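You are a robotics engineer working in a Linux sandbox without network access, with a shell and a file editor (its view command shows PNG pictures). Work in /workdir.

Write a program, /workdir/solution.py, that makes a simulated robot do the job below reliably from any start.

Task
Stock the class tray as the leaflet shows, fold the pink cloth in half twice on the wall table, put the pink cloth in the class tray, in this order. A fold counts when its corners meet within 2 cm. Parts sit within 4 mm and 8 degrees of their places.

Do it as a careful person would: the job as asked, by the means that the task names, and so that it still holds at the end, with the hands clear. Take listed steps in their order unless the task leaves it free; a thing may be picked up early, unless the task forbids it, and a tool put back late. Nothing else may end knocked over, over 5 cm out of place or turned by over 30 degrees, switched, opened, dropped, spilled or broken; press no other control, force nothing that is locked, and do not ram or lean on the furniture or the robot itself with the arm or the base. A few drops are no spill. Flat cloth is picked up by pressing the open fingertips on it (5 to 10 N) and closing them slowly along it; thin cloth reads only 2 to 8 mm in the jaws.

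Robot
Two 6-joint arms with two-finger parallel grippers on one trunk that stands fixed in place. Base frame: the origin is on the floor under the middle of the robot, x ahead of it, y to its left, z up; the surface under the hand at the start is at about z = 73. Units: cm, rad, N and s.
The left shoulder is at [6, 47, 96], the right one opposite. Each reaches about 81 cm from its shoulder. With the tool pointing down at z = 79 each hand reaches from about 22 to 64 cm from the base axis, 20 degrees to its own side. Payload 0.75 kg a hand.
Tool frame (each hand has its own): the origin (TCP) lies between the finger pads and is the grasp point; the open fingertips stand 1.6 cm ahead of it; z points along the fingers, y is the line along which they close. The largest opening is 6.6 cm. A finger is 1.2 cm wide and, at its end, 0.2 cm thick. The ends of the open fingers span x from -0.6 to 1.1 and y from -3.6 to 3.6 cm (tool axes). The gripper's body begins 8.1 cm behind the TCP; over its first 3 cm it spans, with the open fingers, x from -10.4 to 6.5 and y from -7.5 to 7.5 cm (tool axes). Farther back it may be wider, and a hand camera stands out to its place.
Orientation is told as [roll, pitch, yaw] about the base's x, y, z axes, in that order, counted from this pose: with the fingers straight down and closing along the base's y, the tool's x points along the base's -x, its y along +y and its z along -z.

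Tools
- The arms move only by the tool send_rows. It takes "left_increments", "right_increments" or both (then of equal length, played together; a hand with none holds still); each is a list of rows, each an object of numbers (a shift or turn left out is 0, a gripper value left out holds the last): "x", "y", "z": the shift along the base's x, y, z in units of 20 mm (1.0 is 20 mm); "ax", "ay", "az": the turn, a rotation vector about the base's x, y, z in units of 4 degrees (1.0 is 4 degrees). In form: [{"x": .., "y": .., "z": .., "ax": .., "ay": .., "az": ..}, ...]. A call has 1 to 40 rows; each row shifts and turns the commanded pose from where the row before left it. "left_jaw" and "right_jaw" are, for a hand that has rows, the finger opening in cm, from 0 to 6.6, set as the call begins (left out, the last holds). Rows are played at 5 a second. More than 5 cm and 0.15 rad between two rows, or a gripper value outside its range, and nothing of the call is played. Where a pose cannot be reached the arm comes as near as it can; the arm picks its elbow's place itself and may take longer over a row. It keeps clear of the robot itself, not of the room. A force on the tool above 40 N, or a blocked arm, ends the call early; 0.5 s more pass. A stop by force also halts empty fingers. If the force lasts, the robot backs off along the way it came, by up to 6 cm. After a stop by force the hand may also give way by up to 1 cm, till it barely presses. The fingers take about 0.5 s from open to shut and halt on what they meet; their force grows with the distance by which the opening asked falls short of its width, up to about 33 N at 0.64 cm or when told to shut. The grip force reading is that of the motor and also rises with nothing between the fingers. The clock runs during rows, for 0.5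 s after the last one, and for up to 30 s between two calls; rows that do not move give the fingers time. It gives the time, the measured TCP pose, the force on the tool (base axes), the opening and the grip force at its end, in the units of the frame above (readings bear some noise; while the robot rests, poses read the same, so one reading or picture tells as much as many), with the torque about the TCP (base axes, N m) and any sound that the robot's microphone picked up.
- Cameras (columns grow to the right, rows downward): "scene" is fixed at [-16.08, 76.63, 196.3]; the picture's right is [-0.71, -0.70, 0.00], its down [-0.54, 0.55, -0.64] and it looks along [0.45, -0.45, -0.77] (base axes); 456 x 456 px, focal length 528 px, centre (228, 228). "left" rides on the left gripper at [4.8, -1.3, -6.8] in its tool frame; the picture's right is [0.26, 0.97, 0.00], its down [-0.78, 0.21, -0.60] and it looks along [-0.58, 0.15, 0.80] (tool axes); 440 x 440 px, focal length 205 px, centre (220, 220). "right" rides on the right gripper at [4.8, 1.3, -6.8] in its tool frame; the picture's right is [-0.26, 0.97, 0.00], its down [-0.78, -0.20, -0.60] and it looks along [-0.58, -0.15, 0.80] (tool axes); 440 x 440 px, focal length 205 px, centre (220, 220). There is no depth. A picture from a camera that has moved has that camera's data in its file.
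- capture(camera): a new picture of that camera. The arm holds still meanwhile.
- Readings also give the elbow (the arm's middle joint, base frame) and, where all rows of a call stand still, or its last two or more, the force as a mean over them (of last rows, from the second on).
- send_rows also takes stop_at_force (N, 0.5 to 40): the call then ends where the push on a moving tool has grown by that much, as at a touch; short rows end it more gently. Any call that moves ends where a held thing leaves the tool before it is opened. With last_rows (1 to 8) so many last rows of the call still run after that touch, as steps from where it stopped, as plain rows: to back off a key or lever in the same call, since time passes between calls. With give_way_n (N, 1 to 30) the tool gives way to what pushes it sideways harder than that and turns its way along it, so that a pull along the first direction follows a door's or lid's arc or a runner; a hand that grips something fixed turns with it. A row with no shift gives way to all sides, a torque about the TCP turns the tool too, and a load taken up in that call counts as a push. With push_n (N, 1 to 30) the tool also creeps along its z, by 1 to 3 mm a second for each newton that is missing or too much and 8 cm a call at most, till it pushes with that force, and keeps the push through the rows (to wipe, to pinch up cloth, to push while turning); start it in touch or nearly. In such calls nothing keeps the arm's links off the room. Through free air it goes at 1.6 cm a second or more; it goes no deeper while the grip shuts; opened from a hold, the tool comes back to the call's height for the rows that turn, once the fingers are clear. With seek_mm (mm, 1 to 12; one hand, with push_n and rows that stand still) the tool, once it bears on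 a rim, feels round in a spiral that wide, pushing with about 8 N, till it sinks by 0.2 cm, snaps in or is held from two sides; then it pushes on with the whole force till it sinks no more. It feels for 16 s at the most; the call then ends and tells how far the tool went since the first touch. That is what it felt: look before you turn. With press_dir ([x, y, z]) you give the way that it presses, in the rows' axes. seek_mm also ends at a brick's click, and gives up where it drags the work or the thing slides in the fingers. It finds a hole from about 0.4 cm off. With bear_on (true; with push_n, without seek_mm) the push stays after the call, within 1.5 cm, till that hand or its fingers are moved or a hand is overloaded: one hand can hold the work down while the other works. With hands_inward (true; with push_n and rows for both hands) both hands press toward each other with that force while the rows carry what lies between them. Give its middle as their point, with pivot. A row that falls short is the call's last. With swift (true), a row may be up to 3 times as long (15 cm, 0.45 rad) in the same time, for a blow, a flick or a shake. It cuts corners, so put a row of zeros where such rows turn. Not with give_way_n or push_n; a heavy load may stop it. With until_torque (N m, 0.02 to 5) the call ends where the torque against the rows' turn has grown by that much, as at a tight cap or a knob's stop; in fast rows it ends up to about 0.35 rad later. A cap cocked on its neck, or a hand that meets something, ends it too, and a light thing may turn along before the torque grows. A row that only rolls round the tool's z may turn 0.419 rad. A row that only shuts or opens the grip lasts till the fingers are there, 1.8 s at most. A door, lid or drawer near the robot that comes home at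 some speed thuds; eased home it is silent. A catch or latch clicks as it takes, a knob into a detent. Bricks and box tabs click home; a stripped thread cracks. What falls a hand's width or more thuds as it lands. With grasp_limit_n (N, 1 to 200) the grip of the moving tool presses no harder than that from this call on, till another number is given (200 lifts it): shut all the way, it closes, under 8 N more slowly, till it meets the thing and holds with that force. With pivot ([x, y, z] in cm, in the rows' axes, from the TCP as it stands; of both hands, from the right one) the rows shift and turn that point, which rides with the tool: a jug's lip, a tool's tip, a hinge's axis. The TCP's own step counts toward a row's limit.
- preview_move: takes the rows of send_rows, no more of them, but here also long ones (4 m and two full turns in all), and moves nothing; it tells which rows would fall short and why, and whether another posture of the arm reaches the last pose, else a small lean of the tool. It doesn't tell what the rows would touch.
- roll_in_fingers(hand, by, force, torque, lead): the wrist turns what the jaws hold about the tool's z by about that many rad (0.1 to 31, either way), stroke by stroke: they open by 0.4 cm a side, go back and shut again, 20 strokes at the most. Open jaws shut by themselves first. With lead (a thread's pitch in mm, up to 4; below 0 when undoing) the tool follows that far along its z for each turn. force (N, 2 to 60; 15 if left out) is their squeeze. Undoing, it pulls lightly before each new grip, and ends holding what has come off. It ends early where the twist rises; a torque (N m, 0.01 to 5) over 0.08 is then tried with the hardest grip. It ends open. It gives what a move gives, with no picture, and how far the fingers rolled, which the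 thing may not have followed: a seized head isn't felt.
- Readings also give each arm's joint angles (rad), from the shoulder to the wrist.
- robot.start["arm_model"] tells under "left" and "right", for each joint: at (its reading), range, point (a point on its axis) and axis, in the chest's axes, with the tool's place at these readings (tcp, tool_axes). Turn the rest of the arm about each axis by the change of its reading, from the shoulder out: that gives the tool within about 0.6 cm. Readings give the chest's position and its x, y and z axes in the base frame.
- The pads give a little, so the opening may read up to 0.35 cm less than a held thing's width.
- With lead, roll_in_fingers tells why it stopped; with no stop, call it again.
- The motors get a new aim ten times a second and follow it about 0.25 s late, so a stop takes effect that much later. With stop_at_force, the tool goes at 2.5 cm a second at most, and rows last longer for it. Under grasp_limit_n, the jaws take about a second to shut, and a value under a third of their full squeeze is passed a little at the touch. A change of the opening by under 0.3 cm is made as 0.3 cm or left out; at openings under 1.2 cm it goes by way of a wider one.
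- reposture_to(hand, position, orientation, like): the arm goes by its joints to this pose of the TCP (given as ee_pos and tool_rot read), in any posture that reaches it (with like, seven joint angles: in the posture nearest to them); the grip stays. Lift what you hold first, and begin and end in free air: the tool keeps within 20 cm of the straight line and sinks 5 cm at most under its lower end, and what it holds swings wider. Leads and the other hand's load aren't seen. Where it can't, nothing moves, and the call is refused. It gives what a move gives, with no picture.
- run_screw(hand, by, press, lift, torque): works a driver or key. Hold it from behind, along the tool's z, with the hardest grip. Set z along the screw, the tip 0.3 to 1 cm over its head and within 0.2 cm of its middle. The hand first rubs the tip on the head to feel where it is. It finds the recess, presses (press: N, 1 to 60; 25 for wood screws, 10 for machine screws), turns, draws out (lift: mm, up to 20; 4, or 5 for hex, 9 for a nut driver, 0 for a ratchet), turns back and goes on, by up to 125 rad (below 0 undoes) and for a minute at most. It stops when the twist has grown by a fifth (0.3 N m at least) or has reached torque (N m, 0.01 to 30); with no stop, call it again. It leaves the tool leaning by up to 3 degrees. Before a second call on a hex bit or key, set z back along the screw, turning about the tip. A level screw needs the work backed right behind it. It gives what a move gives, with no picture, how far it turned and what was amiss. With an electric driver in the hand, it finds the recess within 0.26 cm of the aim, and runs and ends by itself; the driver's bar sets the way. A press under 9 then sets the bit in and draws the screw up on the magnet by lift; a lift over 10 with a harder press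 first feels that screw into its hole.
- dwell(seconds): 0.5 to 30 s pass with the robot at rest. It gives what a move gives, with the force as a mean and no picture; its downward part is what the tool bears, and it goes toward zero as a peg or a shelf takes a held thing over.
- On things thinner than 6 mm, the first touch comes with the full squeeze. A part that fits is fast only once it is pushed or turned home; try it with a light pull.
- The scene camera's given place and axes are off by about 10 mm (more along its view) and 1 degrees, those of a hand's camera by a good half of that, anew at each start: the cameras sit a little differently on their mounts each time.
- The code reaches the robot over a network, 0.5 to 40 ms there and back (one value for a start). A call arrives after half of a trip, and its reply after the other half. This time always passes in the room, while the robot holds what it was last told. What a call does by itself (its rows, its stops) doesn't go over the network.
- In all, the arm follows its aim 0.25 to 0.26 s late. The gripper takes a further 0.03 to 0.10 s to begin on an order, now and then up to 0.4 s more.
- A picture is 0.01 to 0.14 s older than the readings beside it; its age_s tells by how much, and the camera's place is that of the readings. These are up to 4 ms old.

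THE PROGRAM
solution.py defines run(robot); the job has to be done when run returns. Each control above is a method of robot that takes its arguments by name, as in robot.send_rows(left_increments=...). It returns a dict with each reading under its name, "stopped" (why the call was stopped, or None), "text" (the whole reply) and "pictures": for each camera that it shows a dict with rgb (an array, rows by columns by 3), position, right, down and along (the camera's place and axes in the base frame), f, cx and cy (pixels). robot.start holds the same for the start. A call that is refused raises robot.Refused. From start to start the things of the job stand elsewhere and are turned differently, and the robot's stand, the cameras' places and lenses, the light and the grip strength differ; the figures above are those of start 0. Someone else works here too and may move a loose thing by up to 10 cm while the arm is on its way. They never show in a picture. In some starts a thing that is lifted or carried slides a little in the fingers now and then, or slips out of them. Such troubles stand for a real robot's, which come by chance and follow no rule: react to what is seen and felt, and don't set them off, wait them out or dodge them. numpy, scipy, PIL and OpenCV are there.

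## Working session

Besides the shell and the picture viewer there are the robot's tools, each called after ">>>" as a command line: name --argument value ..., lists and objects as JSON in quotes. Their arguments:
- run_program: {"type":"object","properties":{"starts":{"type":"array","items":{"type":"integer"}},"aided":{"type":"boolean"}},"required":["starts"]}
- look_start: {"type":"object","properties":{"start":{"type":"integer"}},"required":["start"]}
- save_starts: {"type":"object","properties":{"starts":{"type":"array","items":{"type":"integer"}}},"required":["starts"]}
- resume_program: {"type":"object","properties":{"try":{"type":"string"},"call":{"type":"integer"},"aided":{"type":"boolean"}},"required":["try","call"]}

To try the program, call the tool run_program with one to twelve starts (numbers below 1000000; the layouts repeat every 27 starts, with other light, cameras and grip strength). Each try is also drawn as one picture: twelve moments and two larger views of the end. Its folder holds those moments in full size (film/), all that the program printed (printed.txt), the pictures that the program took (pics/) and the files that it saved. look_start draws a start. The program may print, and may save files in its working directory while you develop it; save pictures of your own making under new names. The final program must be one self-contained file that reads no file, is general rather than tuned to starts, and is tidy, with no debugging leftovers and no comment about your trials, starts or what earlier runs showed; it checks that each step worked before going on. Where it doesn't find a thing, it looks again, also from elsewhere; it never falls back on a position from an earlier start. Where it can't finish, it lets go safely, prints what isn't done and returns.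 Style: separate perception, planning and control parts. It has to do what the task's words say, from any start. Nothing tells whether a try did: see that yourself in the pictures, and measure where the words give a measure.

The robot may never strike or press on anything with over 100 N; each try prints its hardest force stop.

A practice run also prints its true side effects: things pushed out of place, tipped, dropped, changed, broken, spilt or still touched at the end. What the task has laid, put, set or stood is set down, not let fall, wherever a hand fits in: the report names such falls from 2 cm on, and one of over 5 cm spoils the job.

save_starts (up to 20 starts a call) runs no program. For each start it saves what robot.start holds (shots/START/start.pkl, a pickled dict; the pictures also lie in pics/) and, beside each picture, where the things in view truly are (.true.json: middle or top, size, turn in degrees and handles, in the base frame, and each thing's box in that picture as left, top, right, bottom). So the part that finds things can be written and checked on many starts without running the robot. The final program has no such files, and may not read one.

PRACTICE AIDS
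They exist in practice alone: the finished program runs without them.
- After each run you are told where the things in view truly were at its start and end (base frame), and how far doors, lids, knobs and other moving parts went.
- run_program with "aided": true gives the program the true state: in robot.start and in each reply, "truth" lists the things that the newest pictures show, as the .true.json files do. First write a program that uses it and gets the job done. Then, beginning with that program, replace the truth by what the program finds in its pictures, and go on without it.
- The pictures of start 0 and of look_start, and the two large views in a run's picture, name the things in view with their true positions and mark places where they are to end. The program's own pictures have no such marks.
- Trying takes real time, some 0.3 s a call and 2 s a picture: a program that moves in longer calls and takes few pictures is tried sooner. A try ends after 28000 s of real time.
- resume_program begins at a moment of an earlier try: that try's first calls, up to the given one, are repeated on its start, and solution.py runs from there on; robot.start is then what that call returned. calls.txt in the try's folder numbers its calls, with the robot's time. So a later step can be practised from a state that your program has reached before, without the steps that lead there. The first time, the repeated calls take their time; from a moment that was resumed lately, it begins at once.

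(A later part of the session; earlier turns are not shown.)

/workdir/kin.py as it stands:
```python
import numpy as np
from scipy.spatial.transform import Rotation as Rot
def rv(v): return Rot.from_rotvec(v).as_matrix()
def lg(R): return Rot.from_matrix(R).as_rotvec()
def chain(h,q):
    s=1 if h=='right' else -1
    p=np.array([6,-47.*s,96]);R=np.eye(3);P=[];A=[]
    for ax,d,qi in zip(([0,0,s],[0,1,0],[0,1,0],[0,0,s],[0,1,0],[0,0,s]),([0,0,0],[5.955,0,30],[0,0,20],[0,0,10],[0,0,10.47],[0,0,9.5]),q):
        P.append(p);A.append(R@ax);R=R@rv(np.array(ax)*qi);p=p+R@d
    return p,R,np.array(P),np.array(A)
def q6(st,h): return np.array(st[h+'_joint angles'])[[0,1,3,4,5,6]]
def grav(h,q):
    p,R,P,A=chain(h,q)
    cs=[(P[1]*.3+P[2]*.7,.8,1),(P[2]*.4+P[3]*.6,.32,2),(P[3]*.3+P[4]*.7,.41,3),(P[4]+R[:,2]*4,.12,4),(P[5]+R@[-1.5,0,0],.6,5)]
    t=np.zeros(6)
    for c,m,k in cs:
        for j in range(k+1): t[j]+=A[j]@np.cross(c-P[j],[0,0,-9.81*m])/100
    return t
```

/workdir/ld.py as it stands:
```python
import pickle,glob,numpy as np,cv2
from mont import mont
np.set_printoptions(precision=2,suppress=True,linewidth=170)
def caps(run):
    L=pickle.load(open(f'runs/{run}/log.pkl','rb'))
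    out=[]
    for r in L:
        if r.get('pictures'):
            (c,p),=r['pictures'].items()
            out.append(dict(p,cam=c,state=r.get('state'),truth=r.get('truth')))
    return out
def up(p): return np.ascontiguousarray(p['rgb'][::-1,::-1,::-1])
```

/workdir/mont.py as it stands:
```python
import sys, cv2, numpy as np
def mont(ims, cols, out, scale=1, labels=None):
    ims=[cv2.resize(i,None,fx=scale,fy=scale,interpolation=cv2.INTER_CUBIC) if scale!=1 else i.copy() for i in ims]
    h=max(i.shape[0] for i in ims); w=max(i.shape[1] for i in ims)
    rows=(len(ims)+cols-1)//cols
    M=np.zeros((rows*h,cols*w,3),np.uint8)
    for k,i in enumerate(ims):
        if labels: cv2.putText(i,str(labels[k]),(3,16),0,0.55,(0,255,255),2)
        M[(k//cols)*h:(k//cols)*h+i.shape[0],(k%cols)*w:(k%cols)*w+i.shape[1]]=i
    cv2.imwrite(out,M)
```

>>> run_program --starts '[0,1]' --aided true

```text
start 0: the program ran to its end; ended at 81 s after 111 calls; force stops 0; side effects: none; picture: runs/005_start0/film.png
truly, at the start (base frame, cm): class tray middle [53.4, -29.7, 76.4], turned -93.0 degrees; ribbon spool middle [43.7, 37.9, 74.5], turned 152.0 degrees; ribbon spool middle [48.1, 51.1, 74.2], turned -62.0 degrees; ribbon spool middle [45.3, 25.8, 73.9], turned 90.0 degrees; ribbon spool middle [36.4, 48.5, 74.4], turned -161.0 degrees; ribbon spool middle [73.2, 49.2, 73.9], turned -35.0 degrees; stamen tube middle [35.3, 34.2, 76.4], turned -33.0 degrees; stamen tube middle [38.0, 26.5, 73.9], turned 175.0 degrees; stamen tube middle [51.9, 33.8, 77.0], turned -110.0 degrees; stamen tube middle [72.5, 34.0, 76.4], turned -66.0 degrees; tint pot middle [57.7, 36.3, 75.7], turned -70.0 degrees; tint pot middle [59.5, 43.9, 75.7], turned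 123.0 degrees; pink cloth middle [49.1, 2.8, 73.1], its own corners [[35.4, 19.5, 73.1], [35.0, -13.7, 73.1], [62.6, -13.5, 73.1], [63.2, 18.7, 73.1]], 98% lying open; wall table top [56.0, 5.0, 73.0], turned -90.0 degrees; class tray top [47.6, -29.4, 73.5], turned -93.0 degrees
truly, at the end (base frame, cm): class tray middle [53.4, -29.7, 76.4], turned -93.0 degrees; ribbon spool middle [43.7, 37.9, 74.5], turned 152.0 degrees; ribbon spool middle [48.1, 51.1, 74.2], turned -62.0 degrees; ribbon spool middle [45.3, 25.8, 73.9], turned 90.0 degrees; ribbon spool middle [36.4, 48.5, 74.4], turned -161.0 degrees; ribbon spool middle [73.2, 49.2, 73.9], turned -35.0 degrees; stamen tube middle [35.3, 34.2, 76.4], turned -33.0 degrees; stamen tube middle [38.0, 26.5, 73.9], turned 175.0 degrees; stamen tube middle [51.9, 33.8, 77.0], turned -110.0 degrees; stamen tube middle [72.5, 34.0, 76.4], turned -66.0 degrees; tint pot middle [57.7, 36.3, 75.7], turned -70.0 degrees; tint pot middle [59.5, 43.9, 75.7], turned 123.0 degrees; pink cloth middle [49.1, 2.8, 73.1], its own corners [[35.4, 19.5, 73.1], [35.0, -13.7, 73.1], [62.6, -13.5, 73.1], [63.2, 18.7, 73.1]], 98% lying open; wall table top [56.0, 5.0, 73.0], turned -90.0 degrees; class tray top [47.7, -29.4, 73.5], turned -93.0 degrees; leaflet middle [72.6, 7.3, 87.7], turned -88.0 degrees
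right go [ 47.4 -29.7  80. ] err [-0.7   0.19  0.47] [ 0.69  0.52 -0.  ] None F [-9.3, -3.4, 3.3] w 0.0 t 74.7 2.28
right go [ 47.4 -29.7  72. ] err [-0.25  0.04  3.06] [ 0.92 -0.29  0.12] stopped in row 7 (right hand): the force on the tool changed by as much as was asked; the commanded pose now lies on the row's line, as far along as the tool got F [-1.4, -0.2, 1.2] w 0.0 t 78.0 4.93
t: 78.0
left_ee_pos: [31.21, 16.81, 107.1]
left_tool_rot: [0.01, 0.007, -0.001]
left_contact_force: [0.2, -0.4, 0.1]
left_torque: [-0.01, 0.0, -0.01]
left_width: 6.6
left_gripper_force: 0.0
left_joint angles: [0.876, 0.126, 0.0, 1.377, -0.002, 1.653, 0.873]
left_elbow: [12.21, 39.59, 125.0]
right_ee_pos: [47.15, -29.66, 75.06]
right_tool_rot: [0.016, -0.005, 0.002]
right_contact_force: [-1.4, -0.2, 1.2]
right_torque: [0.15, -0.32, -0.03]
right_width: 0.0
right_gripper_force: 25.7
right_joint angles: [0.394, 0.658, 0.0, 1.689, 0.017, 0.784, 0.379]
right_elbow: [27.28, -38.2, 116.11]
right joints allow a turn about the tool's z of: [2.618, -3.316]
chest position: [-0.02, 0.0, 96.0]
chest axes: [[1.0, 0.0, 0.0001], [0.0, 1.0, -0.0001], [-0.0001, 0.0001, 1.0]]
stopped in row 7 (right hand): the force on the tool changed by as much as was asked; the commanded pose now lies on the row's line, as far along as the tool got
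[47.15, -29.66, 75.07] [-1.9, 0.2, 0.1]
[47.15, -29.66, 75.07] [-1.2, -0.4, 0.6]
right go [ 47.4 -29.7  77. ] err [-0.54 -0.05  1.86] [0.17 1.32 0.17] None F [-1.4, -0.4, -6.5] w 0.0 t 80.3 1.39
right go [ 47.4 -29.7  82. ] err [-0.2   0.03  1.85] [0.17 1.43 0.17] None F [0.2, 1.3, -6.1] w 0.0 t 81.2 1.33

start 1: the program ran to its end; ended at 81 s after 111 calls; force stops 0; side effects: none; picture: runs/005_start1/film.png
truly, at the start (base frame, cm): class tray middle [58.3, -30.8, 76.4], turned -88.0 degrees; ribbon spool middle [35.8, 43.5, 74.3], turned 88.0 degrees; ribbon spool middle [53.8, 51.9, 73.9], turned 106.0 degrees; ribbon spool middle [40.4, 51.0, 74.2], turned -170.0 degrees; ribbon spool middle [48.6, 32.9, 74.5], turned -166.0 degrees; ribbon spool middle [40.9, 26.0, 73.9], turned -171.0 degrees; stamen tube middle [75.9, 39.3, 76.4], turned 57.0 degrees; stamen tube middle [56.9, 26.5, 73.9], turned 169.0 degrees; stamen tube middle [60.5, 52.0, 76.4], turned 2.0 degrees; stamen tube middle [47.2, 26.2, 76.4], turned -57.0 degrees; tint pot middle [74.5, 48.4, 75.1], turned 117.0 degrees; tint pot middle [53.3, 39.5, 75.7], turned 139.0 degrees; pink cloth middle [51.6, 3.7, 73.1], its own corners [[36.9, 19.6, 73.1], [38.5, -13.7, 73.1], [66.3, -11.8, 73.4], [64.8, 20.3, 73.1]], 100% lying open; wall table top [56.0, 5.0, 73.0], turned -90.0 degrees; class tray top [52.6, -31.0, 73.5], turned -88.0 degrees; parts board middle [52.2, 39.5, 74.1], turned -90.0 degrees
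truly, at the end (base frame, cm): class tray middle [58.3, -30.8, 76.4], turned -88.0 degrees; ribbon spool middle [35.8, 43.5, 74.3], turned 88.0 degrees; ribbon spool middle [53.8, 51.9, 73.9], turned 106.0 degrees; ribbon spool middle [40.4, 51.0, 74.2], turned -170.0 degrees; ribbon spool middle [48.6, 32.9, 74.5], turned -166.0 degrees; ribbon spool middle [40.9, 26.0, 73.9], turned -171.0 degrees; stamen tube middle [75.9, 39.3, 76.4], turned 57.0 degrees; stamen tube middle [56.9, 26.5, 73.9], turned 169.0 degrees; stamen tube middle [60.5, 52.0, 76.4], turned 2.0 degrees; stamen tube middle [47.2, 26.2, 76.4], turned -57.0 degrees; tint pot middle [74.5, 48.4, 75.1], turned 117.0 degrees; tint pot middle [53.3, 39.5, 75.7], turned 139.0 degrees; pink cloth middle [51.6, 3.7, 73.1], its own corners [[36.9, 19.6, 73.1], [38.5, -13.7, 73.1], [66.3, -11.8, 73.4], [64.8, 20.3, 73.1]], 100% lying open; wall table top [56.0, 5.0, 73.0], turned -90.0 degrees; class tray top [52.6, -31.0, 73.5], turned -88.0 degrees; parts board middle [52.2, 39.5, 74.1], turned -90.0 degrees
right go [ 52.3 -30.8  80. ] err [-0.65  0.1   0.65] [0.8  0.57 0.11] None F [-11.8, -4.9, 2.2] w 0.0 t 75.2 2.4
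right go [ 52.3 -30.8  72. ] err [-0.11  0.17  5.16] [ 1.03 -0.28  0.17] stopped in row 5 (right hand): the force on the tool changed by as much as was asked; the commanded pose now lies on the row's line, as far along as the tool got F [7.4, 2.5, -3.4] w 0.0 t 77.5 3.18
t: 77.5
left_ee_pos: [39.07, 22.87, 98.43]
left_tool_rot: [0.01, 0.01, 0.0]
left_contact_force: [0.4, -0.1, -0.4]
left_torque: [-0.01, -0.03, 0.01]
left_width: 6.59
left_gripper_force: 0.1
left_joint angles: [0.632, 0.199, 0.0, 1.566, -0.002, 1.391, 0.63]
left_elbow: [15.5, 39.99, 124.19]
right_ee_pos: [52.19, -30.63, 77.16]
right_tool_rot: [0.018, -0.005, 0.003]
right_contact_force: [7.4, 2.5, -3.4]
right_torque: [0.17, -0.29, -0.03]
right_width: 0.0
right_gripper_force: 25.5
right_joint angles: [0.335, 0.726, 0.0, 1.463, 0.017, 0.944, 0.319]
right_elbow: [28.99, -39.01, 114.49]
right joints allow a turn about the tool's z of: [2.618, -3.316]
chest position: [-0.01, -0.01, 96.0]
chest axes: [[1.0, 0.0, 0.0], [0.0, 1.0, 0.0], [0.0, 0.0, 1.0]]
stopped in row 5 (right hand): the force on the tool changed by as much as was asked; the commanded pose now lies on the row's line, as far along as the tool got
[52.16, -30.63, 77.16] [3.5, 0.9, -2.6]
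[52.16, -30.63, 77.17] [2.8, 0.9, -2.5]
right go [ 52.3 -30.8  77. ] err [-0.53  0.02  4.05] [0.51 1.32 0.17] None F [-1.4, -0.9, -7.0] w 0.0 t 79.9 1.37
right go [ 52.3 -30.8  82. ] err [-0.31  0.12  4.04] [0.51 1.32 0.28] None F [-1.1, -0.4, -6.1] w 0.0 t 80.8 1.86
```

```bash
cd /workdir; export OMP_NUM_THREADS=1; cat > lag2.py <<'E'
from ld import *
from kin import *
from scipy.optimize import least_squares
import trayfit as tf
R0=np.diag([-1.,1,-1])
def ik(h,p,R,q): return least_squares(lambda q:np.r_[chain(h,q)[0]-p,20*lg(chain(h,q)[1]@R.T)],q).x
def plot(series,size=(300,300)):
    im=np.full((size[1],size[0],3),255,np.uint8); X=np.concatenate([s[0] for s in series]);Y=np.concatenate([s[1] for s in series])
    cx,cy=(X.max()+X.min())/2,(Y.max()+Y.min())/2; k=size[0]/8
    for t in range(-4,5):
        cv2.line(im,(int(150+t*k),0),(int(150+t*k),300),(220,220,220));cv2.line(im,(0,int(150+t*k)),(300,int(150+t*k)),(220,220,220))
    for (x,y),c in zip(series,((255,0,0),(0,0,255))):
        P=np.c_[150+(x-cx)*k,150-(y-cy)*k].astype(np.int32); cv2.polylines(im,[P],False,c,1,cv2.LINE_AA)
        for p in P: cv2.circle(im,tuple(p.tolist()),2,c,-1)
        cv2.circle(im,tuple(P[-1].tolist()),5,(0,160,0),1)
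    return im
ims=[];h='right'
for run in('005_start0','005_start1'):
    L=[r for r in pickle.load(open(f'runs/{run}/log.pkl','rb')) if 'qc' in r]
    for S in(L[:40],L[40:]):
        qc=np.degrees([r['qc'] for r in S]); qm=np.degrees([ik(h,np.array(r[h+'_ee_pos']),Rot.from_euler('xyz',r[h+'_tool_rot']).as_matrix()@R0,q6(r,h)) for r in S])
        for j in range(6): ims.append(plot([(qc[:,j],qm[:,j])]))
        print((qc-qm)[[7,23,35,38,39]],[S[i][h+'_contact_force'] for i in (7,23,35,38,39)])
mont(ims,6,'v/b.png')
E
python3 lag2.py
```

```text
[[ 0.36 -1.54 -0.36 -0.9  -0.08  0.91]
 [ 0.07  0.55 -0.56 -1.31 -0.63  1.09]
 [ 0.32 -1.77  0.12 -0.94 -0.24  1.04]
 [ 0.29 -1.62 -0.07 -0.93 -0.2   1.01]
 [ 0.23 -1.51 -0.09 -0.98 -0.4   0.97]] [[9.0, 3.4, -4.6], [-12.8, -2.7, 2.0], [13.5, 3.8, -4.5], [11.3, 4.1, -4.7], [9.0, 2.1, -4.4]]
[[ 0.27 -0.85 -0.11 -0.51  0.13  0.66]
 [-0.09  1.21 -0.83 -0.87 -0.66  0.48]
 [ 0.22 -0.93 -0.03 -0.24  0.23  0.52]
 [ 0.16 -0.84 -0.09 -0.24  0.19  0.52]
 [ 0.13 -0.63 -0.28 -0.24  0.17  0.49]] [[10.8, 4.6, -3.5], [-10.2, -3.8, 1.8], [10.5, 5.1, -4.3], [9.0, 4.0, -2.9], [6.7, 3.3, -4.1]]
[[ 0.54 -1.86 -0.02 -1.23  0.15  1.19]
 [ 0.24  0.77 -0.76 -1.93 -0.53  0.98]
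 [ 0.52 -2.12  0.52 -1.41 -0.41  1.46]
 [ 0.5  -2.    0.34 -1.4  -0.4   1.43]
 [ 0.46 -1.78  0.1  -1.4  -0.37  1.39]] [[18.2, 5.7, -4.5], [-11.5, -2.4, 2.2], [18.8, 4.7, -3.9], [16.1, 5.5, -4.4], [11.9, 3.7, -3.1]]
[[ 0.37 -1.18  0.42 -0.44 -0.26  0.68]
 [ 0.11  1.14 -0.82 -1.14 -0.54  0.66]
 [ 0.4  -0.95 -0.18 -0.79  0.46  0.86]
 [ 0.31 -0.84 -0.24 -0.75  0.33  0.87]
 [ 0.24 -0.68 -0.42 -0.75  0.35  0.8 ]] [[12.3, 4.6, -3.8], [-11.6, -2.7, 0.5], [13.1, 5.3, -2.8], [11.9, 3.6, -3.5], [8.9, 2.5, -2.3]]
```

View /workdir/v/b.png

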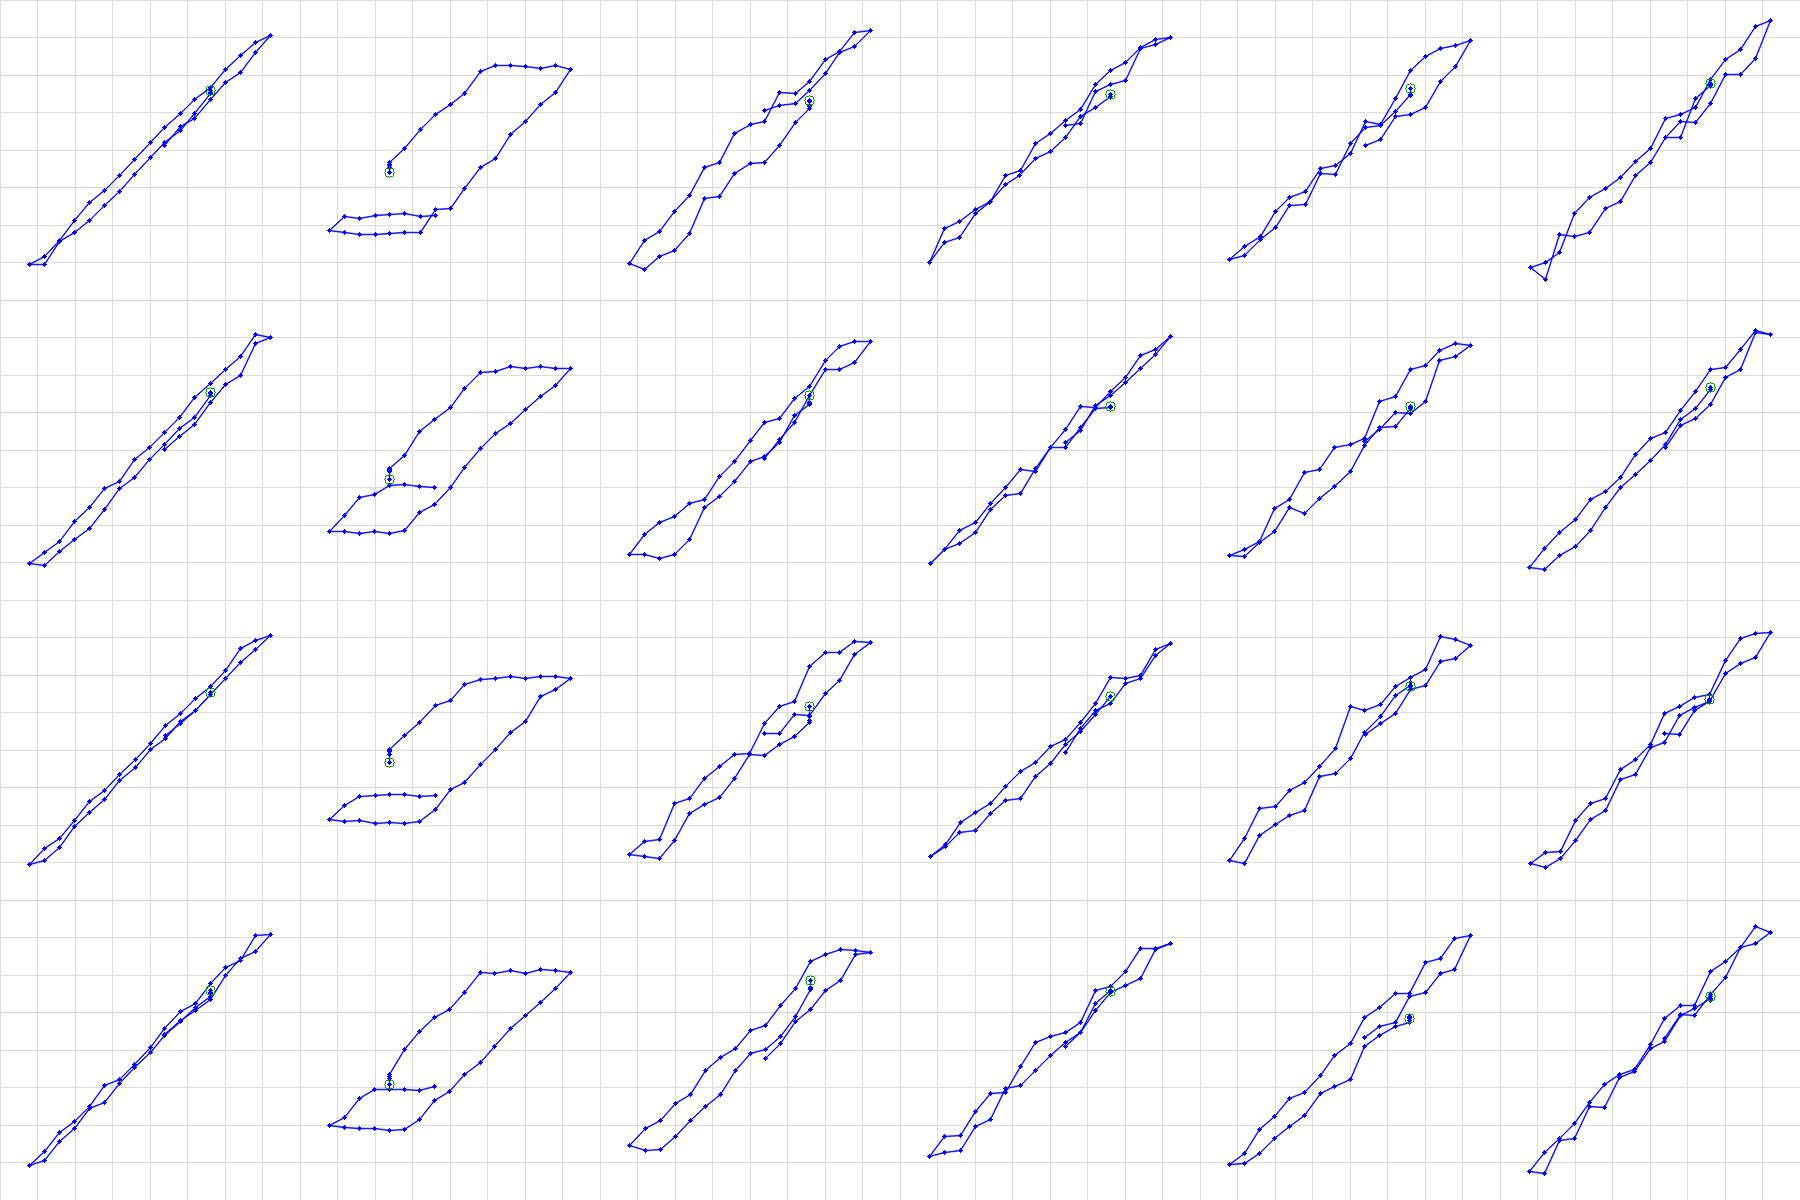

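```bash
cd /workdir && ls && cat base.py && cat kin.py && cat solution.py
```

```text
ba.py
base.py
em.py
em2.py
em3.py
em4.py
fing.py
k0.py
kin.py
lag.py
lag2.py
ld.py
mont.py
pics
runs
shots
solution.py
start0
trayfit.py
v
import numpy as np, pickle, time
from scipy.spatial.transform import Rotation as Rot
np.set_printoptions(precision=2,suppress=True,linewidth=170)
R0=np.diag([-1.,1,-1])
def rot_of(rpy): return Rot.from_euler('xyz',rpy).as_matrix()@R0
def tool(az,tilt,roll=0):
    return Rot.from_euler('z',az,degrees=True).as_matrix()@Rot.from_euler('y',-tilt,degrees=True).as_matrix()@Rot.from_euler('z',roll,degrees=True).as_matrix()@R0
LOG=[]
class A:
    def __init__(s,robot):
        s.r=robot; s.last=robot.start
        s.cmd={h:(np.array(s.last[h+'_ee_pos']),rot_of(s.last[h+'_tool_rot'])) for h in('left','right')}
    def pose(s,h): return np.array(s.last[h+'_ee_pos']),rot_of(s.last[h+'_tool_rot'])
    def go(s,h,p,R=None,step=3.5,still=0,quiet=False,**kw):
        p0,Q=s.cmd[h]; p=np.array(p,float)
        if R is None: R=Q
        rv=Rot.from_matrix(R@Q.T).as_rotvec()
        n=int(max(1,np.ceil(np.linalg.norm(p-p0)/step),np.ceil(np.linalg.norm(rv)/0.13)))
        d=(p-p0)/n/2; a=np.degrees(rv)/n/4
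        rows=[dict(x=d[0],y=d[1],z=d[2],ax=a[0],ay=a[1],az=a[2])]*n+[{}]*still
        t=time.time()
        s.last=s.r.send_rows(**{h+'_increments':rows},**kw)
        s.cmd[h]=(p,R)
        pm,Rm=s.pose(h)
        if not quiet: print(h,'go',p,'err',np.round(pm-p,2),np.round(np.degrees(Rot.from_matrix(Rm@R.T).as_rotvec()),2),s.last['stopped'],'F',s.last[h+'_contact_force'],'w',s.last[h+'_width'],'t',s.last['t'],round(time.time()-t,2))
        LOG.append(dict(s.last,cmd=dict(s.cmd)))
    def jaw(s,h,w,n=3,**kw):
        s.last=s.r.send_rows(**{h+'_increments':[{}]*n,h+'_jaw':w},**kw); LOG.append(dict(s.last,cmd=dict(s.cmd)))
    def cap(s,c):
        r=s.r.capture(camera=c); LOG.append(dict(r,state={k:v for k,v in s.last.items() if k not in('pictures','truth')})); return r
    def save(s): pickle.dump(LOG,open('log.pkl','wb'))
import numpy as np
from scipy.spatial.transform import Rotation as Rot
def rv(v): return Rot.from_rotvec(v).as_matrix()
def lg(R): return Rot.from_matrix(R).as_rotvec()
def chain(h,q):
    s=1 if h=='right' else -1
    p=np.array([6,-47.*s,96]);R=np.eye(3);P=[];A=[]
    for ax,d,qi in zip(([0,0,s],[0,1,0],[0,1,0],[0,0,s],[0,1,0],[0,0,s]),([0,0,0],[5.955,0,30],[0,0,20],[0,0,10],[0,0,10.47],[0,0,9.5]),q):
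        P.append(p);A.append(R@ax);R=R@rv(np.array(ax)*qi);p=p+R@d
    return p,R,np.array(P),np.array(A)
def q6(st,h): return np.array(st[h+'_joint angles'])[[0,1,3,4,5,6]]
def grav(h,q):
    p,R,P,A=chain(h,q)
    cs=[(P[1]*.3+P[2]*.7,.8,1),(P[2]*.4+P[3]*.6,.32,2),(P[3]*.3+P[4]*.7,.41,3),(P[4]+R[:,2]*4,.12,4),(P[5]+R@[-1.5,0,0],.6,5)]
    t=np.zeros(6)
    for c,m,k in cs:
        for j in range(k+1): t[j]+=A[j]@np.cross(c-P[j],[0,0,-9.81*m])/100
    return t
import numpy as np, pickle, time
from scipy.spatial.transform import Rotation as Rot
np.set_printoptions(precision=2,suppress=True,linewidth=170)
R0=np.diag([-1.,1,-1])
def rot_of(rpy): return Rot.from_euler('xyz',rpy).as_matrix()@R0
def tool(az,tilt,roll=0):
    return Rot.from_euler('z',az,degrees=True).as_matrix()@Rot.from_euler('y',-tilt,degrees=True).as_matrix()@Rot.from_euler('z',roll,degrees=True).as_matrix()@R0
LOG=[]
class A:
    def __init__(s,robot):
        s.r=robot; s.last=robot.start
        s.cmd={h:(np.array(s.last[h+'_ee_pos']),rot_of(s.last[h+'_tool_rot'])) for h in('left','right')}
    def pose(s,h): return np.array(s.last[h+'_ee_pos']),rot_of(s.last[h+'_tool_rot'])
    def go(s,h,p,R=None,step=3.5,still=0,quiet=False,**kw):
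        p0,Q=s.cmd[h]; p=np.array(p,float)
        if R is None: R=Q
        rv=Rot.from_matrix(R@Q.T).as_rotvec()
        n=int(max(1,np.ceil(np.linalg.norm(p-p0)/step),np.ceil(np.linalg.norm(rv)/0.13)))
        d=(p-p0)/n/2; a=np.degrees(rv)/n/4
        rows=[dict(x=d[0],y=d[1],z=d[2],ax=a[0],ay=a[1],az=a[2])]*n+[{}]*still
        t=time.time()
        s.last=s.r.send_rows(**{h+'_increments':rows},**kw)
        s.cmd[h]=(p,R)
        pm,Rm=s.pose(h)
        if not quiet: print(h,'go',p,'err',np.round(pm-p,2),np.round(np.degrees(Rot.from_matrix(Rm@R.T).as_rotvec()),2),s.last['stopped'],'F',s.last[h+'_contact_force'],'w',s.last[h+'_width'],'t',s.last['t'],round(time.time()-t,2))
        LOG.append(dict(s.last,cmd=dict(s.cmd)))
    def jaw(s,h,w,n=3,**kw):
        s.last=s.r.send_rows(**{h+'_increments':[{}]*n,h+'_jaw':w},**kw); LOG.append(dict(s.last,cmd=dict(s.cmd)))
    def cap(s,c):
        r=s.r.capture(camera=c); LOG.append(dict(r,state={k:v for k,v in s.last.items() if k not in('pictures','truth')})); return r
    def save(s): pickle.dump(LOG,open('log.pkl','wb'))
def rv(v): return Rot.from_rotvec(v).as_matrix()
def lg(R): return Rot.from_matrix(R).as_rotvec()
def chain(h,q):
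    s=1 if h=='right' else -1
    p=np.array([6,-47.*s,96]);R=np.eye(3);P=[];A=[]
    for ax,d,qi in zip(([0,0,s],[0,1,0],[0,1,0],[0,0,s],[0,1,0],[0,0,s]),([0,0,0],[5.955,0,30],[0,0,20],[0,0,10],[0,0,10.47],[0,0,9.5]),q):
        P.append(p);A.append(R@ax);R=R@rv(np.array(ax)*qi);p=p+R@d
    return p,R,np.array(P),np.array(A)
def q6(st,h): return np.array(st[h+'_joint angles'])[[0,1,3,4,5,6]]
from scipy.optimize import least_squares
def ik(h,p,R,q): return least_squares(lambda q:np.r_[chain(h,q)[0]-p,20*lg(chain(h,q)[1]@R.T)],q).x
def run(robot):
    a=A(robot); h='right'
    T=robot.start['truth']
    tx,ty=[t for t in T if t['name']=='class tray' and 'centre' in t][0]['centre'][:2]
    for p,R in(([tx+4,ty,85],tool(20,15)),([tx-10,ty,88],tool(0,0))):
        a.go(h,[tx-10,ty,95],tool(0,0),quiet=True)
        a.go(h,p,R,quiet=True)
        q=ik(h,np.array(p),R,q6(a.last,h))
        k=0
        for s in [1]*8+[-1]*16+[1]*12+[0]*3:
            q=q+np.radians(.4)*s*np.array([1,-1,1,1,1,1])
            a.go(h,*chain(h,q)[:2],quiet=True); LOG[-1]['qc']=q
            if k%2==0 and p[2]==85: a.cap(h)
            k+=1
        a.last=robot.dwell(seconds=5); LOG.append(dict(a.last,qc=q,cmd=dict(a.cmd)))
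    a.go(h,[tx-6,ty,80],tool(0,0),right_jaw=0)
    a.go(h,[tx-6,ty,72],tool(0,0),step=1,stop_at_force=5)
    print(a.last['text'])
    a.cap(h)
    for i in range(2):
        a.jaw(h,0,1); print(a.last[h+'_ee_pos'],a.last[h+'_contact_force'])
    p=a.cmd[h][0]
    a.go(h,p+[0,0,5]); a.go(h,p+[0,0,10])
    a.save()
```

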